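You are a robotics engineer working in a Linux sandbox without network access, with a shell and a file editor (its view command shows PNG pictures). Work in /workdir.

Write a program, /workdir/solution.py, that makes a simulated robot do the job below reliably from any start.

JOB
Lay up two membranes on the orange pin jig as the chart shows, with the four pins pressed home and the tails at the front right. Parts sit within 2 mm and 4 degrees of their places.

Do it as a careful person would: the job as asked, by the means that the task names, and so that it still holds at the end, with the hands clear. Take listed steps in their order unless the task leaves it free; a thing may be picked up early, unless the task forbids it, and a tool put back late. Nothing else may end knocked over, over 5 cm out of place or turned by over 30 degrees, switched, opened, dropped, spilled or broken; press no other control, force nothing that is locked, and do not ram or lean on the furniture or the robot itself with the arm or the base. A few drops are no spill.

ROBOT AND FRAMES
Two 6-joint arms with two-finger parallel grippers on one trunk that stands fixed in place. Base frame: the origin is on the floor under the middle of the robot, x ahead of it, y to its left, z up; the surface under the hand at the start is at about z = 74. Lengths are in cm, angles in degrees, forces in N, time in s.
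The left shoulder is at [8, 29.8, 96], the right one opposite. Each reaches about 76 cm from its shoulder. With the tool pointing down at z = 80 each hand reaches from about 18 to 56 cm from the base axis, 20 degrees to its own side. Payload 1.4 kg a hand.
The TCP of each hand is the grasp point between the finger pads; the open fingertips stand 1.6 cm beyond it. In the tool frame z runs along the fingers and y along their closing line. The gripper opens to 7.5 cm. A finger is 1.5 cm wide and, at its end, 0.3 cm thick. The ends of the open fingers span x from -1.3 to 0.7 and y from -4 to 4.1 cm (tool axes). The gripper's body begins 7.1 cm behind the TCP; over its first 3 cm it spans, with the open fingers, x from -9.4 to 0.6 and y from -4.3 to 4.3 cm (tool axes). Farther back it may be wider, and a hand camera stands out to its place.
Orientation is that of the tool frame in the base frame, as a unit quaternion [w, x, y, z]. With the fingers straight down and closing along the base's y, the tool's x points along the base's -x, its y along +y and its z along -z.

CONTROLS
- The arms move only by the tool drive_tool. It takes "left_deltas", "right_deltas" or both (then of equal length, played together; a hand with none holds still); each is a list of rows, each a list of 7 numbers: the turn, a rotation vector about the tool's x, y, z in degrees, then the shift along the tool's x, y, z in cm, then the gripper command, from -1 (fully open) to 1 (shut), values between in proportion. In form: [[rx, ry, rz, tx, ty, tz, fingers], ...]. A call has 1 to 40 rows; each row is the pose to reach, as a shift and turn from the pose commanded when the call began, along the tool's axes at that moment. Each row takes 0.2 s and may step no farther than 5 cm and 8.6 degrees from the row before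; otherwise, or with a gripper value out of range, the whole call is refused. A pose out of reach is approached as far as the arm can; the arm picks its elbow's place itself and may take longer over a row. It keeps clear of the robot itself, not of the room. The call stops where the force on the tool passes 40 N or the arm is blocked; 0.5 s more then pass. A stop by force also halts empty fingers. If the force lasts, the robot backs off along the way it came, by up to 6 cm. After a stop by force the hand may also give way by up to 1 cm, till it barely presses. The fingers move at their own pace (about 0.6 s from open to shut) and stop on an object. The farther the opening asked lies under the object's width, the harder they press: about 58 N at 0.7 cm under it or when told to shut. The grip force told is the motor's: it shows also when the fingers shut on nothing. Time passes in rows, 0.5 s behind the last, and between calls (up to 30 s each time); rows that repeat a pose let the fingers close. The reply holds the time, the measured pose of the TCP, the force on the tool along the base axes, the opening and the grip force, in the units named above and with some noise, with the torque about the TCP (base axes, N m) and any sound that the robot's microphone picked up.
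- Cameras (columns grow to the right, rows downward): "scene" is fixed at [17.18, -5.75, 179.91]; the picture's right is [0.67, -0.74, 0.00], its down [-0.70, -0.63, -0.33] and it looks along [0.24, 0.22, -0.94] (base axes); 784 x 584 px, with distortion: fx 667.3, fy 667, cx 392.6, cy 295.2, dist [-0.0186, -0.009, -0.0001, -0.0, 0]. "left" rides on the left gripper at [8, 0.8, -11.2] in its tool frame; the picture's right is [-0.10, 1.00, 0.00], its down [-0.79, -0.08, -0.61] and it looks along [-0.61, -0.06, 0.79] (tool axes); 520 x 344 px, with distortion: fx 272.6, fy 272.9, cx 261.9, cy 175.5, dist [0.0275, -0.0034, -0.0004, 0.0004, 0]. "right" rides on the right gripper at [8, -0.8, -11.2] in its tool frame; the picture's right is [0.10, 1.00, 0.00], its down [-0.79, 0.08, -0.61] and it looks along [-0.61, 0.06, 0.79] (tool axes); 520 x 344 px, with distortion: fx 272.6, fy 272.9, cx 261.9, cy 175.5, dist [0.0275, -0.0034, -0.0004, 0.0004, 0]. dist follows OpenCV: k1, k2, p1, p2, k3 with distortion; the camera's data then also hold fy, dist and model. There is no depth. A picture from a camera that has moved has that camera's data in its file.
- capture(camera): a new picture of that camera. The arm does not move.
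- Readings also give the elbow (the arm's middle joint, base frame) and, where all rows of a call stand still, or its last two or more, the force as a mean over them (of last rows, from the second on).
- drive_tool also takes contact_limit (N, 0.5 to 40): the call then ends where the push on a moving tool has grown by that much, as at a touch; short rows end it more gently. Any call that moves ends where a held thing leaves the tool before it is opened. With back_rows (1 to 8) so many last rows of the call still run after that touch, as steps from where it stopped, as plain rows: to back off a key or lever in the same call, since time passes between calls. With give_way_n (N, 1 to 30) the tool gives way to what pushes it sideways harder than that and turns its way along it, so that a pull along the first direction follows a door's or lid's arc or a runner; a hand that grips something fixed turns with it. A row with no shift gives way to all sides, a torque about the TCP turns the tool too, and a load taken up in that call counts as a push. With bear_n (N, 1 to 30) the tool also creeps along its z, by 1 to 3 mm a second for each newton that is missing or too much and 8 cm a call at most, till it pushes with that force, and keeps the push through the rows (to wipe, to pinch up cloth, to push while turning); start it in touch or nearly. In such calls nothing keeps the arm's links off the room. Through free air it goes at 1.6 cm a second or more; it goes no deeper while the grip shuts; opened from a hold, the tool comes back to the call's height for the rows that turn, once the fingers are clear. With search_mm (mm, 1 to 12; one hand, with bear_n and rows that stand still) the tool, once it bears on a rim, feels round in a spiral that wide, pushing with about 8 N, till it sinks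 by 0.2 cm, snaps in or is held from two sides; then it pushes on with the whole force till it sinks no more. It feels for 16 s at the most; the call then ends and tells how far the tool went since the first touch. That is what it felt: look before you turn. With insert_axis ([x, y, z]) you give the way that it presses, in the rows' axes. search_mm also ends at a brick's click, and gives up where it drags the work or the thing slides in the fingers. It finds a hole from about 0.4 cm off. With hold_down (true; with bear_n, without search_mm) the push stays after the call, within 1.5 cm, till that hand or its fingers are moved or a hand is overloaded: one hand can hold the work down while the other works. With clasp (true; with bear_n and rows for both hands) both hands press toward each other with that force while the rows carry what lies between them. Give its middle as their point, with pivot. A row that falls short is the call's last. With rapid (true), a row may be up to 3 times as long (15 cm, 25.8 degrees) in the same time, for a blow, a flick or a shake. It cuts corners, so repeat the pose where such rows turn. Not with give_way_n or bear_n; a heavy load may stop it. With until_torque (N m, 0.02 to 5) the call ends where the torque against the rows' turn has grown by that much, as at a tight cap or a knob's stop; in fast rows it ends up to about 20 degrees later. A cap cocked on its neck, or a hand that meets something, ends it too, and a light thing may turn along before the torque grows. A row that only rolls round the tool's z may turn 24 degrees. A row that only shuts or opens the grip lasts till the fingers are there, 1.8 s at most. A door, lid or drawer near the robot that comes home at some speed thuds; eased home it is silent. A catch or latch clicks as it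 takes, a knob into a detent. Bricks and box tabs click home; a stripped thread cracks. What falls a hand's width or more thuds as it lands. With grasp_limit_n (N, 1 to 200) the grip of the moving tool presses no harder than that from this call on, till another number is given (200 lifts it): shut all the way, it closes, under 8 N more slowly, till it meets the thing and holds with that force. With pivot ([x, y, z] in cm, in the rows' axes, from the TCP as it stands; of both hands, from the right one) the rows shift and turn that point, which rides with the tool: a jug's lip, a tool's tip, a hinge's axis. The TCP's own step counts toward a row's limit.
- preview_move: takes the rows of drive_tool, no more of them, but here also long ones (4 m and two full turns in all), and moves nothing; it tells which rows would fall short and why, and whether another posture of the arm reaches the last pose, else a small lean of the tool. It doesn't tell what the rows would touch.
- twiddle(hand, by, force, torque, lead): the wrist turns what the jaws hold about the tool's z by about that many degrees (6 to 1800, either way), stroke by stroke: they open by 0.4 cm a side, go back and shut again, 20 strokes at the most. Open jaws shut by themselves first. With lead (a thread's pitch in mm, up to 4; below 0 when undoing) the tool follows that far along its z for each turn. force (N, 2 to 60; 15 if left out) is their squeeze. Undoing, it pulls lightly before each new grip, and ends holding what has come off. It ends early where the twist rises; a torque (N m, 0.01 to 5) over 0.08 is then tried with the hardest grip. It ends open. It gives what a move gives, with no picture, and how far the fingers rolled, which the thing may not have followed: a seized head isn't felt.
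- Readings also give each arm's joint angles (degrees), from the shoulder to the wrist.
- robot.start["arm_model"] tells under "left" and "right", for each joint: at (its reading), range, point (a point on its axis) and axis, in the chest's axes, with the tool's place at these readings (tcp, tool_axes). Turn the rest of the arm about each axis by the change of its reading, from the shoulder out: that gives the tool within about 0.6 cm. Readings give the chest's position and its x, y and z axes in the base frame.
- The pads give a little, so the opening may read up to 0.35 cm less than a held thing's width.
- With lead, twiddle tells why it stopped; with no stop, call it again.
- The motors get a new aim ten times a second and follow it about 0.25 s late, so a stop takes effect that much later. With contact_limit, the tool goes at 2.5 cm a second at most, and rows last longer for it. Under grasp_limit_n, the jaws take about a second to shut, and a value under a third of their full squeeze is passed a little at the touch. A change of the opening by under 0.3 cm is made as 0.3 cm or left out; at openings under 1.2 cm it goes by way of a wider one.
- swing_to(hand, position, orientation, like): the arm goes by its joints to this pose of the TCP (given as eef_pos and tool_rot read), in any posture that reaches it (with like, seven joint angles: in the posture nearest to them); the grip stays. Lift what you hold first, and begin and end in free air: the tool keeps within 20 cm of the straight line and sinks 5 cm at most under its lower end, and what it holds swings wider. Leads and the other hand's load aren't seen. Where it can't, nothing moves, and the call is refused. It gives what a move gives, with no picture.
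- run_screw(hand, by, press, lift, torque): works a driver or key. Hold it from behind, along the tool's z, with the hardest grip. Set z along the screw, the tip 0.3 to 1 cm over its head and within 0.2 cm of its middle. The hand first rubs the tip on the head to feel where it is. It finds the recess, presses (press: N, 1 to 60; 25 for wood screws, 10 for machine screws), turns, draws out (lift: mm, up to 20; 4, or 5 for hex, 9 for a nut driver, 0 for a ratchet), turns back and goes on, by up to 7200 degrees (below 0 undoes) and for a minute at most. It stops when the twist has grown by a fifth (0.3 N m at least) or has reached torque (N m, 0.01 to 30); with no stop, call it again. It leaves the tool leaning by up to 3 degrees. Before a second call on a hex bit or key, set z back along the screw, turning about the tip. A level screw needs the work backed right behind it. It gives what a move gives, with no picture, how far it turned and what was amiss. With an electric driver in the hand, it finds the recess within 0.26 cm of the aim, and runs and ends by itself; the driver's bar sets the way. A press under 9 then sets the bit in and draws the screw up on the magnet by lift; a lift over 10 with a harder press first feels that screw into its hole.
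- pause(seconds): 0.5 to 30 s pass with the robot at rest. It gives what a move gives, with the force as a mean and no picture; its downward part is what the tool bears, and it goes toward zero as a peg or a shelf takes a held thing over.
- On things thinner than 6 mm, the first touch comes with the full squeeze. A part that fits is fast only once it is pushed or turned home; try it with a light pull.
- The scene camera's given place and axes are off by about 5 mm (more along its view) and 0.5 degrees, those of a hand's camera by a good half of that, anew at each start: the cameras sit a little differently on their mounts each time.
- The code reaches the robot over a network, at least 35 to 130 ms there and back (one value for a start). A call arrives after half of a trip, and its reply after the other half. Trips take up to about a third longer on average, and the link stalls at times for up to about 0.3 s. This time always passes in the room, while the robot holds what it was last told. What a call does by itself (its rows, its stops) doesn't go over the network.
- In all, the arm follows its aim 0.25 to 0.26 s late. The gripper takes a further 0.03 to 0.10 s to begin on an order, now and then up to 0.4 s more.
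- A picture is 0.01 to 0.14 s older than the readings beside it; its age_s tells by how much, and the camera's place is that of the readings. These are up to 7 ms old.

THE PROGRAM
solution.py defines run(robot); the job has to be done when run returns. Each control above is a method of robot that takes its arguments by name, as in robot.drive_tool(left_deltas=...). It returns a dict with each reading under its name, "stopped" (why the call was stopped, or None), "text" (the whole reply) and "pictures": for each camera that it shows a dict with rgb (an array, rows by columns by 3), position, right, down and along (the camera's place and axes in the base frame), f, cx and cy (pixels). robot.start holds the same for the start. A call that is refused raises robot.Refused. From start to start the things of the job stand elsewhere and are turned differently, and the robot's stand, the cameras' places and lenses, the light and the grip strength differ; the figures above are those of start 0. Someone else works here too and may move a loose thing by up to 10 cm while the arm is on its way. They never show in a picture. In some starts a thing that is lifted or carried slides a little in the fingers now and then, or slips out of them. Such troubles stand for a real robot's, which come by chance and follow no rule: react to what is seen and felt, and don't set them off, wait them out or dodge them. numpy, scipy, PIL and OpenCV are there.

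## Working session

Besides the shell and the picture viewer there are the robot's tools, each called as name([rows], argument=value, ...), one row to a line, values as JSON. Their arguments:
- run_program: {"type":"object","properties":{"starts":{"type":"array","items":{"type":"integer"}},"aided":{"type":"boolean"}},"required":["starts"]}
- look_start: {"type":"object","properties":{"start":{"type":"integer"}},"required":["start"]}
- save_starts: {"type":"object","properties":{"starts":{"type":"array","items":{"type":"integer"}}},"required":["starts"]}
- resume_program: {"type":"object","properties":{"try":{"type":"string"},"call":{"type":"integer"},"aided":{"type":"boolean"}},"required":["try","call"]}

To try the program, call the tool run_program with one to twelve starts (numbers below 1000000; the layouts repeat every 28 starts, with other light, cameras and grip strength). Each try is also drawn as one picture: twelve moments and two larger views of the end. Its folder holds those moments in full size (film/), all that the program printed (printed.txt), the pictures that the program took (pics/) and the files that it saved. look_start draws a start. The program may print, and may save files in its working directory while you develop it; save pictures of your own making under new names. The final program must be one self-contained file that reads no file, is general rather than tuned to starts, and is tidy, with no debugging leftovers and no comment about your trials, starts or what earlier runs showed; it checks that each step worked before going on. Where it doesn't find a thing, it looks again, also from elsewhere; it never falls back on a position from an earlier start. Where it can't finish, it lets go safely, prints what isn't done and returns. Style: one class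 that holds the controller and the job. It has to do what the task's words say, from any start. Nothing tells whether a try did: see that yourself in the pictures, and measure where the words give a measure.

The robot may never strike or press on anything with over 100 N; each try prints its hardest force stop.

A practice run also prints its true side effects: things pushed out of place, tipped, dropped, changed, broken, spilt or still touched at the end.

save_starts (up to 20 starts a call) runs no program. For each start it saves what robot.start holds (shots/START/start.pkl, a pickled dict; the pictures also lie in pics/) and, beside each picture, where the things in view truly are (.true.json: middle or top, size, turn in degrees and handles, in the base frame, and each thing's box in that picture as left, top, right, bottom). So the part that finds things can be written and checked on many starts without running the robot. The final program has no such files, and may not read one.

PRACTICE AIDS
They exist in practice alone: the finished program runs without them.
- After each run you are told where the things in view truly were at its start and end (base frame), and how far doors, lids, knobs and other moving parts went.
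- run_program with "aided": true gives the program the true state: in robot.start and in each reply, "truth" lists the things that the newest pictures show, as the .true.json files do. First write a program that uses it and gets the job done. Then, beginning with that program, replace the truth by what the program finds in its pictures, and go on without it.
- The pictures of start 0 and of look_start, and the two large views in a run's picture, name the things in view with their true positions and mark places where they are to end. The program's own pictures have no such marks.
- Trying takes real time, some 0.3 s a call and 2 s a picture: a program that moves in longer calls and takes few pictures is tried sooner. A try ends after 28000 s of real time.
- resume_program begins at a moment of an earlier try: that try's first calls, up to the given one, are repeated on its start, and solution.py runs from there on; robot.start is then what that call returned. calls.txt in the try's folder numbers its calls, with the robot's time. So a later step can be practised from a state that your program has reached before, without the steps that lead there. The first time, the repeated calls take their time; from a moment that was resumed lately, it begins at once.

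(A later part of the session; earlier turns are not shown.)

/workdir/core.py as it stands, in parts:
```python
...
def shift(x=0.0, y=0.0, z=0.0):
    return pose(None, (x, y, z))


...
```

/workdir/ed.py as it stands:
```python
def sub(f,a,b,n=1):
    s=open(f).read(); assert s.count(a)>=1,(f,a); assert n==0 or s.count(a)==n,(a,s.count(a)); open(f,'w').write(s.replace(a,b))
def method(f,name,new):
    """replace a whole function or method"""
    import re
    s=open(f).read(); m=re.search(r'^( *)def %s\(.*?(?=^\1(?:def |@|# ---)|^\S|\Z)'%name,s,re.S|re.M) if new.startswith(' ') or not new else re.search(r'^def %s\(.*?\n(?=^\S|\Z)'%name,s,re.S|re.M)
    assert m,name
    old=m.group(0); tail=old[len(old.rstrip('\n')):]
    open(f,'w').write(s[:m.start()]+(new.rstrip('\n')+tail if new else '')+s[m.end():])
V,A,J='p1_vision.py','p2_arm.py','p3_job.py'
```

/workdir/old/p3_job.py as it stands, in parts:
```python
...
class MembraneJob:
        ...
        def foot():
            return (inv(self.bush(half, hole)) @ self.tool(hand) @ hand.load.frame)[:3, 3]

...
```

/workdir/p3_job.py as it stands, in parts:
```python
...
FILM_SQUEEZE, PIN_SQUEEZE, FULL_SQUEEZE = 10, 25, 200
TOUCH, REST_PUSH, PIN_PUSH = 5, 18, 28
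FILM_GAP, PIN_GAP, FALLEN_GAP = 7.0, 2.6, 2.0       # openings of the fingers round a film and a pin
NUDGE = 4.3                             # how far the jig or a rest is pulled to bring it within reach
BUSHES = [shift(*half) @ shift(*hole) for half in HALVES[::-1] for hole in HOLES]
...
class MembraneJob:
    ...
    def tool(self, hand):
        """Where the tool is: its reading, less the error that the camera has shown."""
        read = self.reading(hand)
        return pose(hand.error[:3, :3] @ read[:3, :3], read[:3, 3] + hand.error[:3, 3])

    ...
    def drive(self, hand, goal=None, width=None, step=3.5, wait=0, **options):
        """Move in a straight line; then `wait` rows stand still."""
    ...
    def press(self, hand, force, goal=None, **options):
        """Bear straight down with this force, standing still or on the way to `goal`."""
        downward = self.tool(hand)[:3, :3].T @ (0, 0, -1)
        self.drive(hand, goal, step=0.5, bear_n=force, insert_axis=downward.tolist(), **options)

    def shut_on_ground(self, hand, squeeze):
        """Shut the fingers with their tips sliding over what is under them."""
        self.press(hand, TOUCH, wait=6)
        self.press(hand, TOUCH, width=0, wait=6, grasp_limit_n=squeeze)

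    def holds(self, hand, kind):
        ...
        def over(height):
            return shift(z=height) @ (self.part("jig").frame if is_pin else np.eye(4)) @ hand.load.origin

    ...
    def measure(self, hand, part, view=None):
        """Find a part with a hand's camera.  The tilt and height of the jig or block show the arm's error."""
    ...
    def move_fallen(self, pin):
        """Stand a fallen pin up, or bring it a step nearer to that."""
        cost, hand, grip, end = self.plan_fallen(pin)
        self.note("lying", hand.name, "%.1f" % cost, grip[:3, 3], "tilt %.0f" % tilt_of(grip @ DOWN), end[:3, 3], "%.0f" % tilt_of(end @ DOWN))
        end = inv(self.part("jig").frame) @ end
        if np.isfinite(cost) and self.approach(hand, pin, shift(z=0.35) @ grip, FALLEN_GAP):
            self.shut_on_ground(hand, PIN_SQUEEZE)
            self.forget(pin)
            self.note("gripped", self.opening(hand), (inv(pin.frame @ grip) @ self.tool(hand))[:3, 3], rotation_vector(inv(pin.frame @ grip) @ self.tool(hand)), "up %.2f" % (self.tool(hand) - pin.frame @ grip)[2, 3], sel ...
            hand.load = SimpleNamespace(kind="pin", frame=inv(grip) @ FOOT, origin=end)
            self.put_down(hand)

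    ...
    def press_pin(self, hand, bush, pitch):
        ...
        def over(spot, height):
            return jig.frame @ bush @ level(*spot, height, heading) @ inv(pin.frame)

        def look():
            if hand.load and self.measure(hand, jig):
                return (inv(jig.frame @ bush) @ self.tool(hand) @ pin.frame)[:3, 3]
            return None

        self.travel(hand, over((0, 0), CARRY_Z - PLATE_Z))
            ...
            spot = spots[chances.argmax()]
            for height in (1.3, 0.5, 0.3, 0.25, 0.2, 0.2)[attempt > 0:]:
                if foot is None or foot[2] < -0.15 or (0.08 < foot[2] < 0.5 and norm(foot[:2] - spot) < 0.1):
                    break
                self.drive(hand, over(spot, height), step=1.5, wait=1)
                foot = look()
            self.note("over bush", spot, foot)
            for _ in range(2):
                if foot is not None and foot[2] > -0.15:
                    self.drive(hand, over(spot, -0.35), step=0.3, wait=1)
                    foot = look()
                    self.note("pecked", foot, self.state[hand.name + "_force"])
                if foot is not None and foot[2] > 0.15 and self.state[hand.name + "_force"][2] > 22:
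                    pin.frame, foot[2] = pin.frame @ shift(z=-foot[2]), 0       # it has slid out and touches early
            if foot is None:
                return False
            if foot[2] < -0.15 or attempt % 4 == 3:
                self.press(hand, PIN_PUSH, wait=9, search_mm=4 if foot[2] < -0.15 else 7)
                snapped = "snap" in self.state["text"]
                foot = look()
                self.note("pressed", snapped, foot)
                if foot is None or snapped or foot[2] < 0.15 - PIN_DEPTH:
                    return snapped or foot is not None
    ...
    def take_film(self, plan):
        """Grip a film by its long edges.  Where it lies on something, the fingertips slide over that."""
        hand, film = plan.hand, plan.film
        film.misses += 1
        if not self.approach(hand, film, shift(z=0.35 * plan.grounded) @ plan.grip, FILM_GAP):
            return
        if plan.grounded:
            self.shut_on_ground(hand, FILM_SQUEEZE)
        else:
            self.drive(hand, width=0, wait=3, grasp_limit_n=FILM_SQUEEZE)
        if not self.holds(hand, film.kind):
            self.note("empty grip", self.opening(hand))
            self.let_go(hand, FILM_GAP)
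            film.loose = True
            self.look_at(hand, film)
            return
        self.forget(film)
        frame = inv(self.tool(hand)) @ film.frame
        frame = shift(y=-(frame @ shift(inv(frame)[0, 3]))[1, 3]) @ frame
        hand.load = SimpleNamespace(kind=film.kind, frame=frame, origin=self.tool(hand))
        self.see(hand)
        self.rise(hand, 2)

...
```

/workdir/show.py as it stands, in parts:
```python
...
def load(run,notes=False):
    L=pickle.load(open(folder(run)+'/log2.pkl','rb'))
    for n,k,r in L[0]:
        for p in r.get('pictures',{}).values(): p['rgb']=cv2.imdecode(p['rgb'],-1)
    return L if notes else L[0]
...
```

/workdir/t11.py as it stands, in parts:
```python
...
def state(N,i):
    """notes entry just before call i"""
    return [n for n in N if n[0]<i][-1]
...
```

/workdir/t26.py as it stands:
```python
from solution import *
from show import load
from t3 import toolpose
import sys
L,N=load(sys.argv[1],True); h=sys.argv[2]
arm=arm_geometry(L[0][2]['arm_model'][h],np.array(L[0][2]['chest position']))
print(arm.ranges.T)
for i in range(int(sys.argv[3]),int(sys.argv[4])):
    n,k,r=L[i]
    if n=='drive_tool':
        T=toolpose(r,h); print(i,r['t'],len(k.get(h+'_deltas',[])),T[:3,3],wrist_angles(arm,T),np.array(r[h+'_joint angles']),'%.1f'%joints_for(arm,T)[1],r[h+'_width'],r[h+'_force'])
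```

View /workdir/pics/a.png

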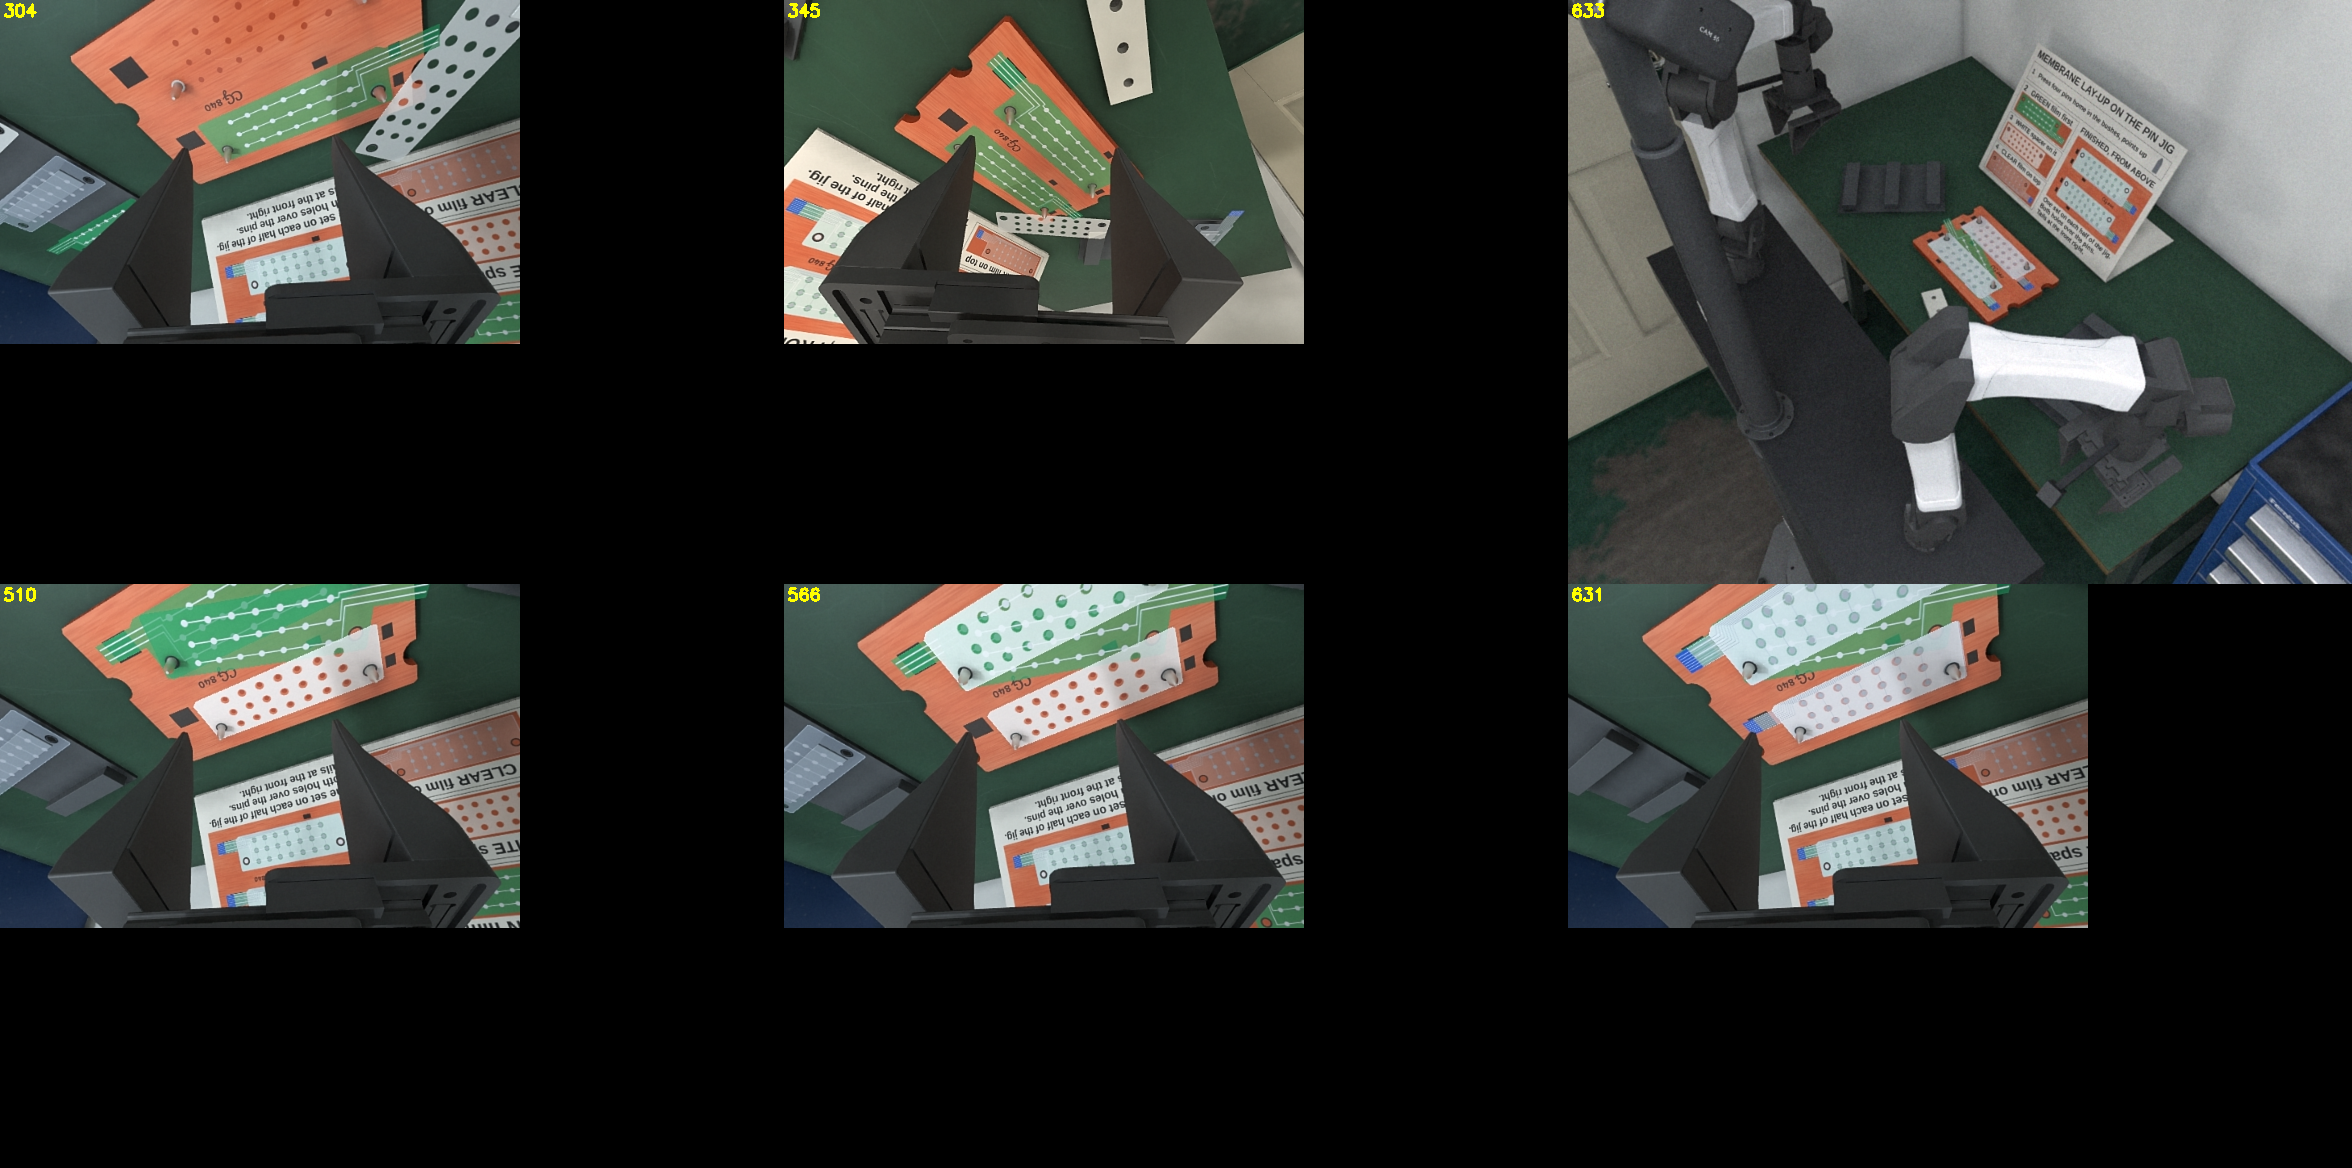

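```bash
cd /workdir && grep -vE "measure (left|right) jig|laid\?" runs/041_start27/out.txt | awk '($1>=100 && $1<=238) || ($1=="#" && $2>=100 && $2<=238)' | cut -c1-150 | head -70
```

```text
105 over bush [0. 0.] [0.02 0.04 0.35]
107 pecked [0.02 0.05 0.09] [-4.6, 0.2, 8.6]
109 pecked [ 0.02  0.06 -0.03] [-0.1, 0.6, 16.0]
113 over bush [ 0.  -0.1] [-0.02 -0.03  0.5 ]
115 pecked [0.02 0.04 0.19] [2.0, -0.3, 6.3]
117 pecked [0.02 0.05 0.08] [-4.0, 0.2, 11.1]
129 over bush [ 0.  -0.1] [0.01 0.03 0.26]
131 pecked [0.01 0.04 0.12] [-2.1, -0.7, 9.1]
133 pecked [ 0.01  0.05 -0.02] [2.8, -0.8, 16.4]
145 over bush [ 0.   -0.15] [-0.21 -0.9   0.57]
147 pecked [-0.19 -0.79  0.54] [-4.6, 0.9, 38.4]
   # 148 drive_tool ['stopped in row 2 (left hand): the force on the tool passed its limit at 42 N (the readings are from after the stop); the command
149 pecked [-0.38 -1.6   0.  ] [-5.7, 0.7, 13.7]
   # 150 drive_tool ['the left tool went since the first touch: [-0.12, -0.17, 0.01]']
151 pressed False [-0.36 -1.57  0.  ]
159 over bush [ 0.   -0.15] [ 0.08 -0.13  0.31]
161 pecked [ 0.06 -0.18  0.01] [4.2, 0.8, 8.5]
163 pecked [ 0.06 -0.18  0.01] [-1.9, 0.1, 14.9]
171 over bush [-0.05 -0.1 ] [-0.09 -0.19  0.22]
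173 pecked [-0.05 -0.    0.  ] [-0.3, 0.4, 3.8]
175 pecked [-0.05 -0.    0.  ] [-4.1, 0.9, 10.2]
179 over bush [-0.1  -0.15] [-0.06 -0.09  0.47]
181 pecked [-0.01 -0.19  0.01] [3.7, -2.0, 4.4]
183 pecked [-0.01 -0.19  0.  ] [-2.6, -1.3, 8.3]
191 over bush [0.05 0.25] [-0.02  0.22  0.21]
193 pecked [ 0.01  0.32 -0.01] [-5.8, 0.6, 6.6]
195 pecked [ 0.01  0.32 -0.01] [-3.1, 1.1, 9.9]
   # 196 drive_tool ['the left tool went since the first touch: [-0.13, -0.17, -0.01]']
197 pressed False [ 0.02  0.33 -0.02]
207 over bush [0.1 0.2] [0.15 0.18 0.2 ]
209 pecked [ 0.03  0.15 -0.23] [-4.9, -0.5, 3.1]
   # 210 drive_tool ['the left tool went since the first touch: [0.06, -0.01, -0.62]', 'heard: snap', 'stopped in row 10 (left hand): it sank and bear
211 pressed True [ 0.04  0.15 -1.03]
213 pin plan 3 block left 10 -5.1 -0.2
216 measure left block fit 1.00 n 127 [1. 1. 0. 0.] tilt 2.0 d [ 0.   0.  -0.2] moved [0.11 0.09 0.  ] -0.1 at [34.03  6.44 75.2 ] 73
218 measure left block fit 1.00 n 122 [1. 1. 0. 0.] tilt 0.2 d [ 0.  0. -0.] moved [ 0.01 -0.02  0.  ] 0.1 at [34.06  6.44 75.2 ] 73
220 measure left block fit 0.98 n 110 [0.98 1.   0.   0.  ] tilt 0.1 d [ 0.    0.   -0.03] moved [-0.12  0.11  0.  ] -0.3 at [33.92  6.35 75.2 ] 73
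220 approached 2 -0.08 0.08 [-0.28  0.57 -0.14] False [-0.3, 0.5, 1.7]
222 measure left block fit 1.00 n 109 [1. 1. 0. 0.] tilt 0.1 d [ 0.    0.   -0.02] moved [ 0.06 -0.02  0.  ] 0.1 at [33.96  6.4  75.2 ] 73
222 pin [ 0.11 -0.    2.98] [-0.16  0.   -0.99] 0.65
230 over bush [0. 0.] [ 0.02 -0.1   0.27]
232 pecked [ 0.04 -0.05 -0.08] [1.2, -0.2, 0.8]
234 pecked [ 0.01  0.03 -0.25] [-6.0, 3.3, 3.5]
   # 235 drive_tool ['the left tool went since the first touch: [0.0, -0.04, -0.61]', 'heard: snap', 'stopped in row 10 (left hand): it sank and bears
236 pressed True [ 0.    0.03 -1.03]
238 film plan green left 1 (0, 0.85, 180, 0, 0, False) False 0.0
```

```bash
cd /workdir && python3 t31.py 41_27 green 255 280 left | cut -c1-200; python3 show.py 41_27 3 0.8 256 259 261 265 269 274
```

```text
259 [-18.41   0.39   1.35] yaw -16 slope x 4 y 15 ([46.9, 30.0, 76.6], [74.9, 78.3], -104.0) [([48.2, 14.1], -89.0)]
261 [-19.02   0.27   1.76] yaw -15 slope x 4 y 15 ([46.9, 30.0, 76.6], [74.9, 78.3], -104.0) [([48.2, 14.1], -89.0)]
263 [-18.96   0.03   1.67] yaw -15 slope x 4 y 15 ([46.9, 30.0, 76.6], [74.9, 78.3], -104.0) [([48.2, 14.1], -89.0)]
265 [-18.83  -0.07   1.69] yaw -16 slope x 4 y 15 ([46.9, 30.0, 76.6], [74.9, 78.3], -104.0) [([48.2, 14.1], -89.0)]
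    266 press 7 [47.46 32.52 76.97] tilt 18 w 7.06 [-5.6, 0.3, 8.6] 
    267 press 7 [47.53 32.24 76.55] tilt 19 w 0.62 [1.3, 2.8, 8.6] 
272 [-19.23  -1.65   0.62] yaw 158 slope x 3 y 2 ([44.5, 30.6, 75.7], [75.2, 76.2], -111.0) [([48.3, 14.0], -89.0)]
274 [-19.37  -1.73   0.66] yaw 158 slope x 3 y 2 ([44.5, 30.6, 75.7], [75.2, 76.2], -111.0) [([48.3, 14.0], -89.0)]
276 [-19.34  -1.98   0.69] yaw 158 slope x 3 y 3 ([44.5, 30.6, 75.7], [75.2, 76.2], -111.0) [([48.3, 14.0], -89.0)]
278 [-19.2   -2.23   0.66] yaw 158 slope x 3 y 3 ([44.5, 30.6, 75.7], [75.2, 76.2], -111.0) [([48.3, 14.0], -89.0)]
```

View /workdir/pics/a.png

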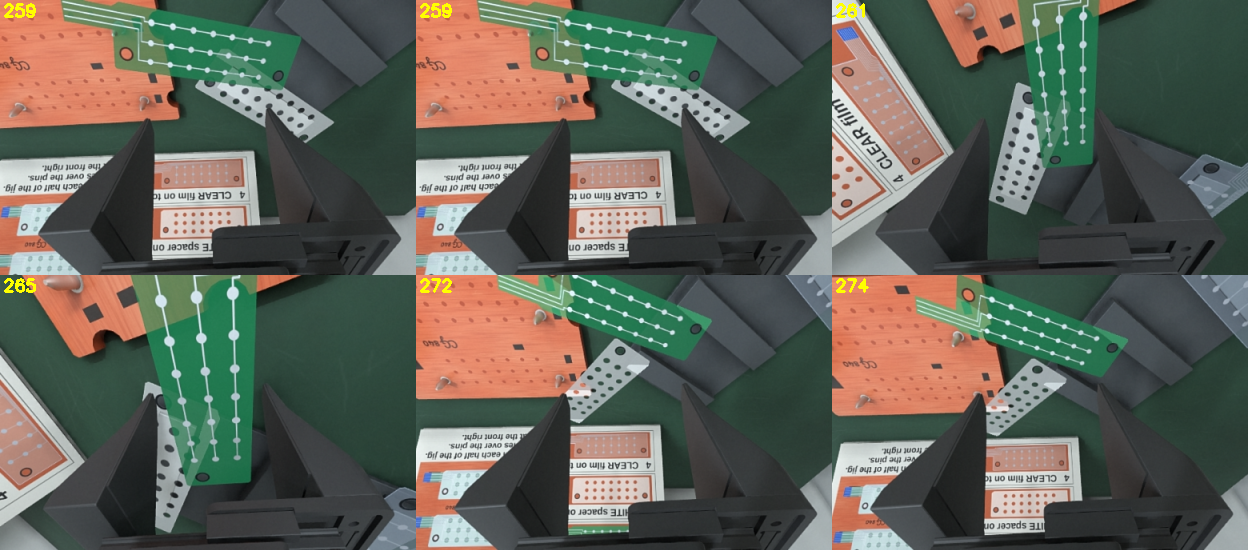

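```bash
cd /workdir && awk '($1>=90 && $1<=103) || ($1>=133 && $1<=153)' runs/041_start27/out.txt | cut -c1-150; python3 t26.py 41_27 left 133 150 | cut -c1-170
```

```text
91 measure left block fit 0.98 n 119 [1.   0.92 0.   0.  ] tilt 0.9 d [-0.    0.    0.11] moved [-0.19  0.01  0.  ] -0.2 at [34.11  6.39 75.2 ] 73
93 measure left block fit 0.96 n 111 [0.97 0.92 0.   0.  ] tilt 0.3 d [ 0.    0.   -0.02] moved [ 0.15 -0.03  0.  ] 0.2 at [34.19  6.53 75.2 ] 73
93 approached 2 0.04 0.18 [ 0.14 -0.04 -0.1 ] False [0.0, 0.1, 2.1]
95 measure left block fit 0.97 n 111 [0.99 0.91 0.   0.  ] tilt 0.1 d [ 0.   -0.   -0.02] moved [-0.24  0.03  0.  ] -0.1 at [34.09  6.31 75.2 ] 73
95 pin [ 0.36 -0.06  2.96] [-0.17 -0.   -0.99] 0.65
99 measure left jig fit 0.99 n 386 [1.   1.   0.98 0.  ] tilt 2.1 d [0.   0.   0.07] moved [-0.16  0.03  0.  ] 0.9 at [49.86 14.05 75.2 ] -90
101 measure left jig fit 0.99 n 355 [1.   1.   0.98 0.  ] tilt 0.2 d [ 0.  0. -0.] moved [ 0.04 -0.02  0.  ] -0.1 at [49.84 14.01 75.2 ] -90
103 measure left jig fit 0.99 n 344 [1.   1.   0.95 0.  ] tilt 0.2 d [0.   0.   0.07] moved [-0.14  0.02  0.  ] 0.0 at [49.85 14.15 75.2 ] -90
133 measure left jig fit 0.99 n 334 [1.   1.   0.93 0.  ] tilt 0.1 d [0.   0.   0.11] moved [ 0.02 -0.06  0.  ] -0.1 at [49.67 14.22 75.2 ] -90
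133 pecked [ 0.01  0.05 -0.02] [2.8, -0.8, 16.4]
135 measure left jig fit 0.99 n 335 [1.   1.   0.93 0.  ] tilt 0.1 d [ 0.    0.   -0.27] moved [-0.07 -0.11  0.  ] 0.6 at [49.56 14.29 75.2 ] -89
137 measure left jig fit 1.00 n 333 [1.   1.   0.98 0.  ] tilt 0.5 d [0.   0.   0.03] moved [ 0.11 -0.03  0.  ] 0.5 at [49.53 14.18 75.2 ] -89
139 measure left jig fit 0.99 n 329 [1.   1.   0.94 0.  ] tilt 0.2 d [0.   0.   0.07] moved [ 0.1  -0.02  0.  ] -0.2 at [49.52 14.09 75.2 ] -89
141 measure left jig fit 0.99 n 330 [1.   1.   0.95 0.  ] tilt 0.1 d [ 0.   -0.    0.03] moved [-0.06  0.01  0.  ] 0.1 at [49.53 14.15 75.2 ] -89
143 measure left jig fit 1.00 n 331 [1.   1.   0.98 0.  ] tilt 0.1 d [ 0.   -0.    0.11] moved [0.1 0.  0. ] -0.1 at [49.53 14.04 75.2 ] -89
145 measure left jig fit 1.00 n 332 [1.   1.   0.98 0.  ] tilt 0.1 d [0.  0.  0.1] moved [-0.07  0.03  0.  ] 0.1 at [49.56 14.11 75.2 ] -89
145 over bush [ 0.   -0.15] [-0.21 -0.9   0.57]
147 measure left jig fit 0.99 n 331 [1.   1.   0.97 0.  ] tilt 0.6 d [-0.    0.    0.52] moved [ 0.08 -0.21  0.  ] -0.1 at [49.35 14.03 75.2 ] -89
147 pecked [-0.19 -0.79  0.54] [-4.6, 0.9, 38.4]
149 measure left jig fit 0.99 n 311 [1.   1.   0.96 0.  ] tilt 0.5 d [ 0.   -0.   -0.61] moved [-0.12  0.14  0.  ] 0.2 at [49.48 14.15 75.2 ] -89
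149 pecked [-0.38 -1.6   0.  ] [-5.7, 0.7, 13.7]
151 measure left jig fit 0.99 n 312 [0.99 1.   0.98 0.  ] tilt 0.3 d [ 0.    0.   -0.01] moved [ 0.21 -0.12  0.  ] -0.2 at [49.37 13.94 75.2 ] -89
151 pressed False [-0.36 -1.57  0.  ]
153 measure left jig fit 0.99 n 314 [0.99 1.   0.96 0.  ] tilt 0.2 d [ 0.    0.   -0.21] moved [-0.05  0.09  0.  ] 0.0 at [49.45 13.99 75.2 ] -89
[[-148.  -88.    2.  -88.    2. -118.]
 [ 173.  118.  175.   88.  178.  118.]]
134 157.5 2 [45.25 23.22 78.3 ] [-8.35 11.11 -2.92 -2.06] [ 8.4 38.6  0.  98.7 31.6 87.1  2.1] 46.7 0.65 [4.8, -1.0, -2.9]
136 158.9 2 [44.34 23.23 78.84] [-8.53  9.49 -2.77 -2.66] [ 8.6 37.7  0.  98.8 34.1 87.2  2.6] 47.1 0.65 [2.2, -0.1, -2.2]
138 160.3 2 [44.25 23.17 78.73] [-8.83 10.03 -2.18 -3.15] [  8.9  37.1   0.  100.1  32.7  87.9   3.2] 48.2 0.65 [1.8, -0.2, 4.6]
140 161.8 2 [44.26 23.22 78.69] [-8.74 10.04 -2.18 -3.29] [  8.7  37.3   0.  100.   32.7  87.8   3.3] 48.2 0.65 [-7.1, 1.7, 8.2]
142 163.2 2 [44.29 23.12 78.58] [-8.88  9.92 -2.18 -3.31] [ 8.8 37.5  0.  99.9 32.7 87.7  3.3] 48.0 0.65 [-7.4, 2.0, 16.7]
144 164.7 2 [44.29 23.18 78.48] [-8.75 10.28 -2.27 -3.32] [  8.8  37.3   0.  100.4  32.   87.7   3.3] 48.6 0.65 [-4.1, 1.9, 27.1]
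146 166.6 5 [44.23 23.08 77.93] [-8.86  9.14 -2.38 -3.3 ] [ 8.9 38.8  0.  99.3 32.7 87.7  3.3] 47.4 0.65 [-4.6, 0.9, 38.4]
148 168.0 4 [43.65 23.33 78.54] [-8.72  7.73 -2.19 -3.23] [ 8.7 38.1  0.  99.  35.2 87.9  3.2] 47.1 0.65 [-5.7, 0.7, 13.7]
```

```bash
cd /workdir && python3 show.py 41_27 4 1.6 150,60,390,260 99 109 133 135 137 145 149 209; python3 - <<'EOF'
from show import load
import numpy as np
L=load('41_27')
for i in list(range(104,150)):
    n,k,r=L[i]
    if n=='capture':
        T=r['truth']; T=T['things'] if isinstance(T,dict) else T
        if i%4==1: print(i,[(t['centre'],t['tilt']) for t in T if 'register' in t['name'] and abs(t['centre'][0]-45)<3],r['left_eef_pos'])
    elif i in (110,118,130,132,134,136,138): print('   ',i,np.round(k['left_deltas'][-1],2),r['left_eef_pos'])
EOF
```

```text
Traceback (most recent call last):
  File "<stdin>", line 8, in <module>
KeyError: 'left_eef_pos'
```

View /workdir/pics/a.png

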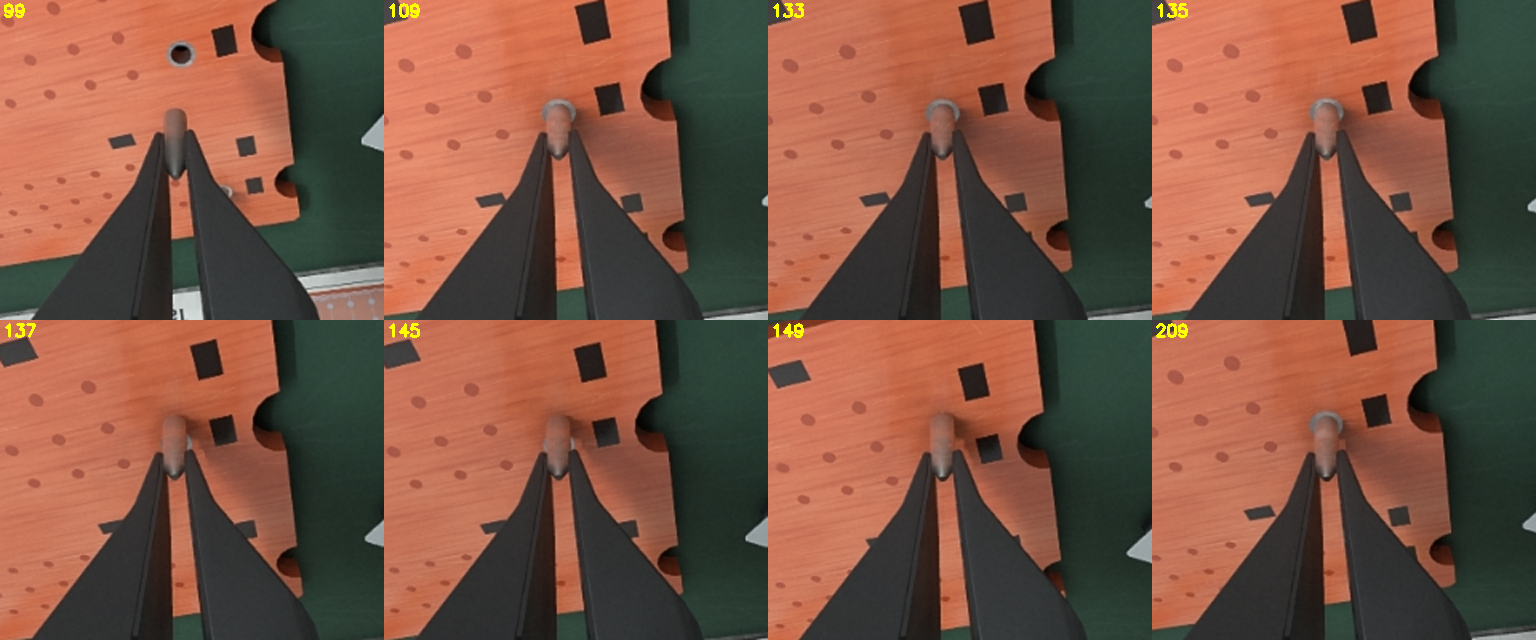

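```bash
cd /workdir && cat > e1.py <<'EOF'
from ed import *
sub(J,'''                if foot is not None and foot[2] > 0.15 and self.state[hand.name + "_force"][2] > 22:
                    pin.frame, foot[2] = pin.frame @ shift(z=-foot[2]), 0       # it has slid out and touches early
''','')
sub(J,'''        def look():
            if hand.load and self.measure(hand, jig):
                return (inv(jig.frame @ bush) @ self.tool(hand) @ pin.frame)[:3, 3]
            return None
''','''        def touches():
            return self.state[hand.name + "_force"][2] > 20

        def look():
            if not (hand.load and self.measure(hand, jig)):
                return None
            place = (inv(jig.frame @ bush) @ self.tool(hand) @ pin.frame)[:3, 3]
            if place[2] > 0.15 and touches():       # the pin has slid out of the fingers a little
                pin.frame, place[2] = pin.frame @ shift(z=-place[2]), 0
            return place
''')
sub(J,'''                if foot is not None and foot[2] > -0.15:
                    self.drive(hand, over(spot, -0.35)''','''                if foot is not None and foot[2] > -0.15 and not touches():
                    self.drive(hand, over(spot, -0.35)''')
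sub(J,'''    def shut_on_ground(self, hand, squeeze):
        """Shut the fingers with their tips sliding over what is under them."""
        self.press(hand, TOUCH, wait=6)
        self.press(hand, TOUCH, width=0, wait=6, grasp_limit_n=squeeze)
''','''    def shut_on_ground(self, hand, width, squeeze):
        """Shut the fingers with their tips sliding over what is under them."""
        self.press(hand, TOUCH, wait=6)
        self.press(hand, TOUCH, width=width, wait=6, grasp_limit_n=squeeze)
''')
sub(J,'self.shut_on_ground(hand, PIN_SQUEEZE)','self.shut_on_ground(hand, 0, PIN_SQUEEZE)')
sub(J,'self.shut_on_ground(hand, FILM_SQUEEZE)','self.shut_on_ground(hand, FILM_STOP, FILM_SQUEEZE)')
sub(J,'self.drive(hand, width=0, wait=3, grasp_limit_n=FILM_SQUEEZE)','self.drive(hand, width=FILM_STOP, wait=3, grasp_limit_n=FILM_SQUEEZE)')
sub(J,'''NUDGE = 4.3 ''','''FILM_STOP = 4.5                         # jaws that miss a film's edges stop here, before they can turn it over
NUDGE = 4.3 ''')
EOF
python3 e1.py; grep -E "gripp|_width" /dev/null; python3 t31.py 41_3 green 150 204 left | cut -c1-200; python3 show.py 41_3 3 1 177 179 181; awk '($1>=174)' runs/041_start3/out.txt | cut -c1-170 | head -24
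```

```text
162 [32.32 10.43  0.77] yaw -14 slope x 0 y 2 ([53.2, -24.6, 76.0], [76.0, 76.1], -103.0) [([43.5, 9.0], -90.0)]
164 [32.56 10.33  0.73] yaw -14 slope x 0 y 2 ([53.2, -24.6, 76.0], [76.0, 76.1], -103.0) [([43.5, 9.0], -90.0)]
166 [32.55 10.26  0.72] yaw -14 slope x 0 y 2 ([53.2, -24.6, 76.0], [76.0, 76.1], -103.0) [([43.5, 9.0], -90.0)]
174 slipped green 0.0 [40.93 -0.21 80.31]
177 measure failed right green (np.float64(0.29375), np.int64(47))
179 measure failed right green None
181 measure failed right green (np.float64(0.4423076923076923), np.int64(69))
183 survey green None
185 survey green (np.float64(0.39), np.float64(0.28), array([43.4 , 30.31, 78.19]), -88.38795169507559)
187 survey green None
190 survey green (np.float64(0.36), np.float64(0.74), array([24.06,  7.4 , 75.18]), 90.17966958687205)
192 survey green None
195 survey green None
197 survey green None
200 survey green None
202 survey green None
Not finished: could not find: green
cpu 76
```

View /workdir/pics/a.png

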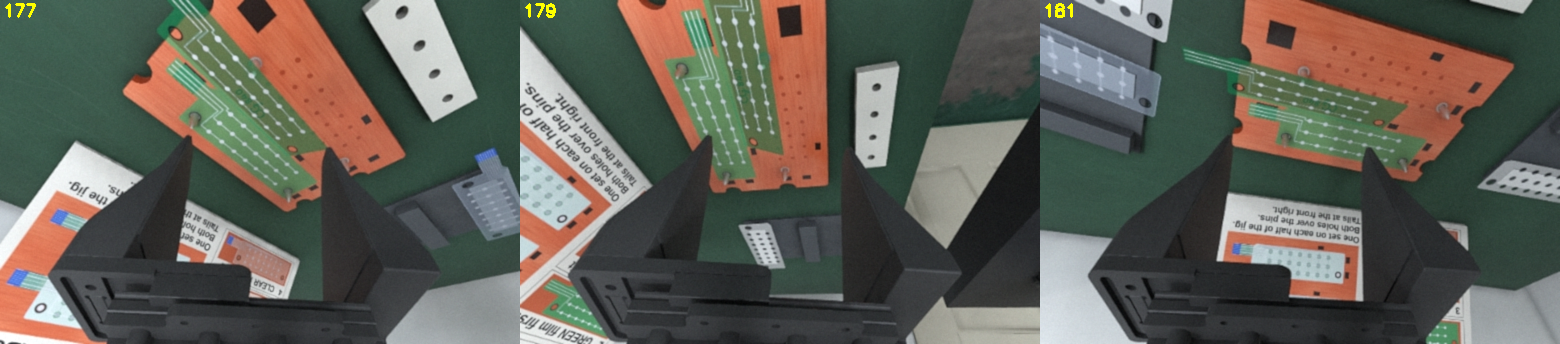

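```bash
cd /workdir && grep -vE "measure (left|right) (jig|block)|laid\?|load |holes|force" runs/041_start21/out.txt | awk '($1>=105 && $1<=300)' | cut -c1-165 | awk 'NR<=12 || /slide|stroke|pull|film plan|ease|failed/' | head -60; python3 show.py 41_21 3 0.9 143 145 235 280 385 387
```

```text
105 over bush [0. 0.] [-0.   -0.01  0.37]
107 pecked [-0.03 -0.03 -0.19] [-3.5, 2.2, 3.0]
109 pressed True [-0.03 -0.02 -1.02]
111 ease rest [-3.72 -2.15] 5.580296244199109
111 stroke green left [-0.   -4.91  0.25] [-4.33 -2.5 ] 1.2
114 measure left green fit 0.96 n 222 [0.88 1.   1.   0.  ] tilt 1.5 d [0. 0. 0.] moved [-0.04 -0.19  0.15] -0.5 at [51.36 52.84 76.2 ] -74
116 measure left green fit 0.93 n 169 [0.82 1.   1.   0.  ] tilt 1.4 d [0. 0. 0.] moved [ 0.05 -0.08 -0.02] -0.1 at [51.29 52.77 76.17] -74
118 measure left green fit 0.93 n 145 [0.82 1.   1.   0.  ] tilt 1.4 d [0. 0. 0.] moved [-0.09 -0.03 -0.04] 0.0 at [51.24 52.84 76.14] -74
118 approached 2 0.08 0.14 [ 0.15 -0.01 -0.31] False [2.8, 2.2, 4.1]
122 measure left green fit 0.93 n 151 [0.81 1.   1.   0.  ] tilt 1.5 d [0. 0. 0.] moved [ 0.55 -2.61  0.16] 0.2 at [48.89 51.58 76.24] -73
122 pull [-2.35 -1.27  0.1 ] 0.2
122 film plan green left 1 (0, 0.55, 180, 0, 0, False) False 4.4
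145 ease rest [-4.15 -1.11] inf
145 stroke clear right [ 0.29 -4.79  0.25] [-4.83 -1.29] 2.3
160 pull [-2.26 -0.48  0.13] 0.8
160 ease rest [-2.42 -0.65] 23.0985710462966
160 stroke clear right [ 0.  -5.1  0.3] [-3.09 -0.83] 1.1
172 pull [-0.55 -0.21  0.15] 0.3
172 ease rest [-1.68 -0.45] 20.939956766070694
172 stroke clear right [-0.  -5.1  0.3] [-2.35 -0.63] 1.1
184 pull [-0.03 -0.07  0.1 ] -0.1
184 ease jig [-3.04 -3.04]
184 stroke jig left [-10.7    9.9    0.69] [-3.88 -1.37] 5.2
196 pull [-1.1  -0.39  0.  ] 3.4
196 stroke jig left [-14.9    5.7    0.69] [-0.93 -4.01] 2.0
206 pull [-0.02 -0.17  0.  ] -0.2
206 stroke jig left [0.   9.9  0.69] [-3.8 -1.6] 4.9
218 pull [-1.73 -0.34  0.  ] -2.1
218 stroke jig left [-14.9  -0.    0.9] [-0.71 -3.05] 0.2
229 pull [ 0.04 -0.41  0.  ] 0.2
229 film plan green right 0 (5, 0.79, 180, 28, 10, True) False 14.5
235 slide [-6.99  0.33] 9.043190527549005 13.692036488247215 1
235 stroke green right [-0.   -2.7   1.69] [-6.99  0.33] 2.3
243 measure failed right green (np.float64(0.36548223350253806), np.int64(72))
246 slide [-6.99  0.34] 9.01218488328337 13.491724677047095 0
246 stroke green right [-0.   -2.7   1.69] [-6.99  0.34] 2.3
254 measure failed right green (np.float64(0.40789473684210525), np.int64(93))
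257 slide [-6.99  0.34] 8.963785405311995 13.060350102885673 0
257 stroke green right [ 1.5  -0.8   1.69] [-6.99  0.34] 2.3
267 pull [-3.56  0.54 -0.45] -0.4
267 slide [-0.35 -6.99] 9.67322294454735 inf 0
267 stroke green right [ 1.5 -1.9  1.9] [-0.35 -6.99] 1.3
280 pull [ 1.   -4.82  0.  ] -1.6
280 slide [-0.25 -2.99] 10.42547359130617 11.953221143592447 0
280 stroke green right [-1.5 -1.9  1.9] [-0.25 -2.99] 0.5
295 pull [ 0.27 -0.86 -0.  ] -0.3
295 film plan green right 0 (5, 0.55, 180, 28, 0, False) True 12.4
```

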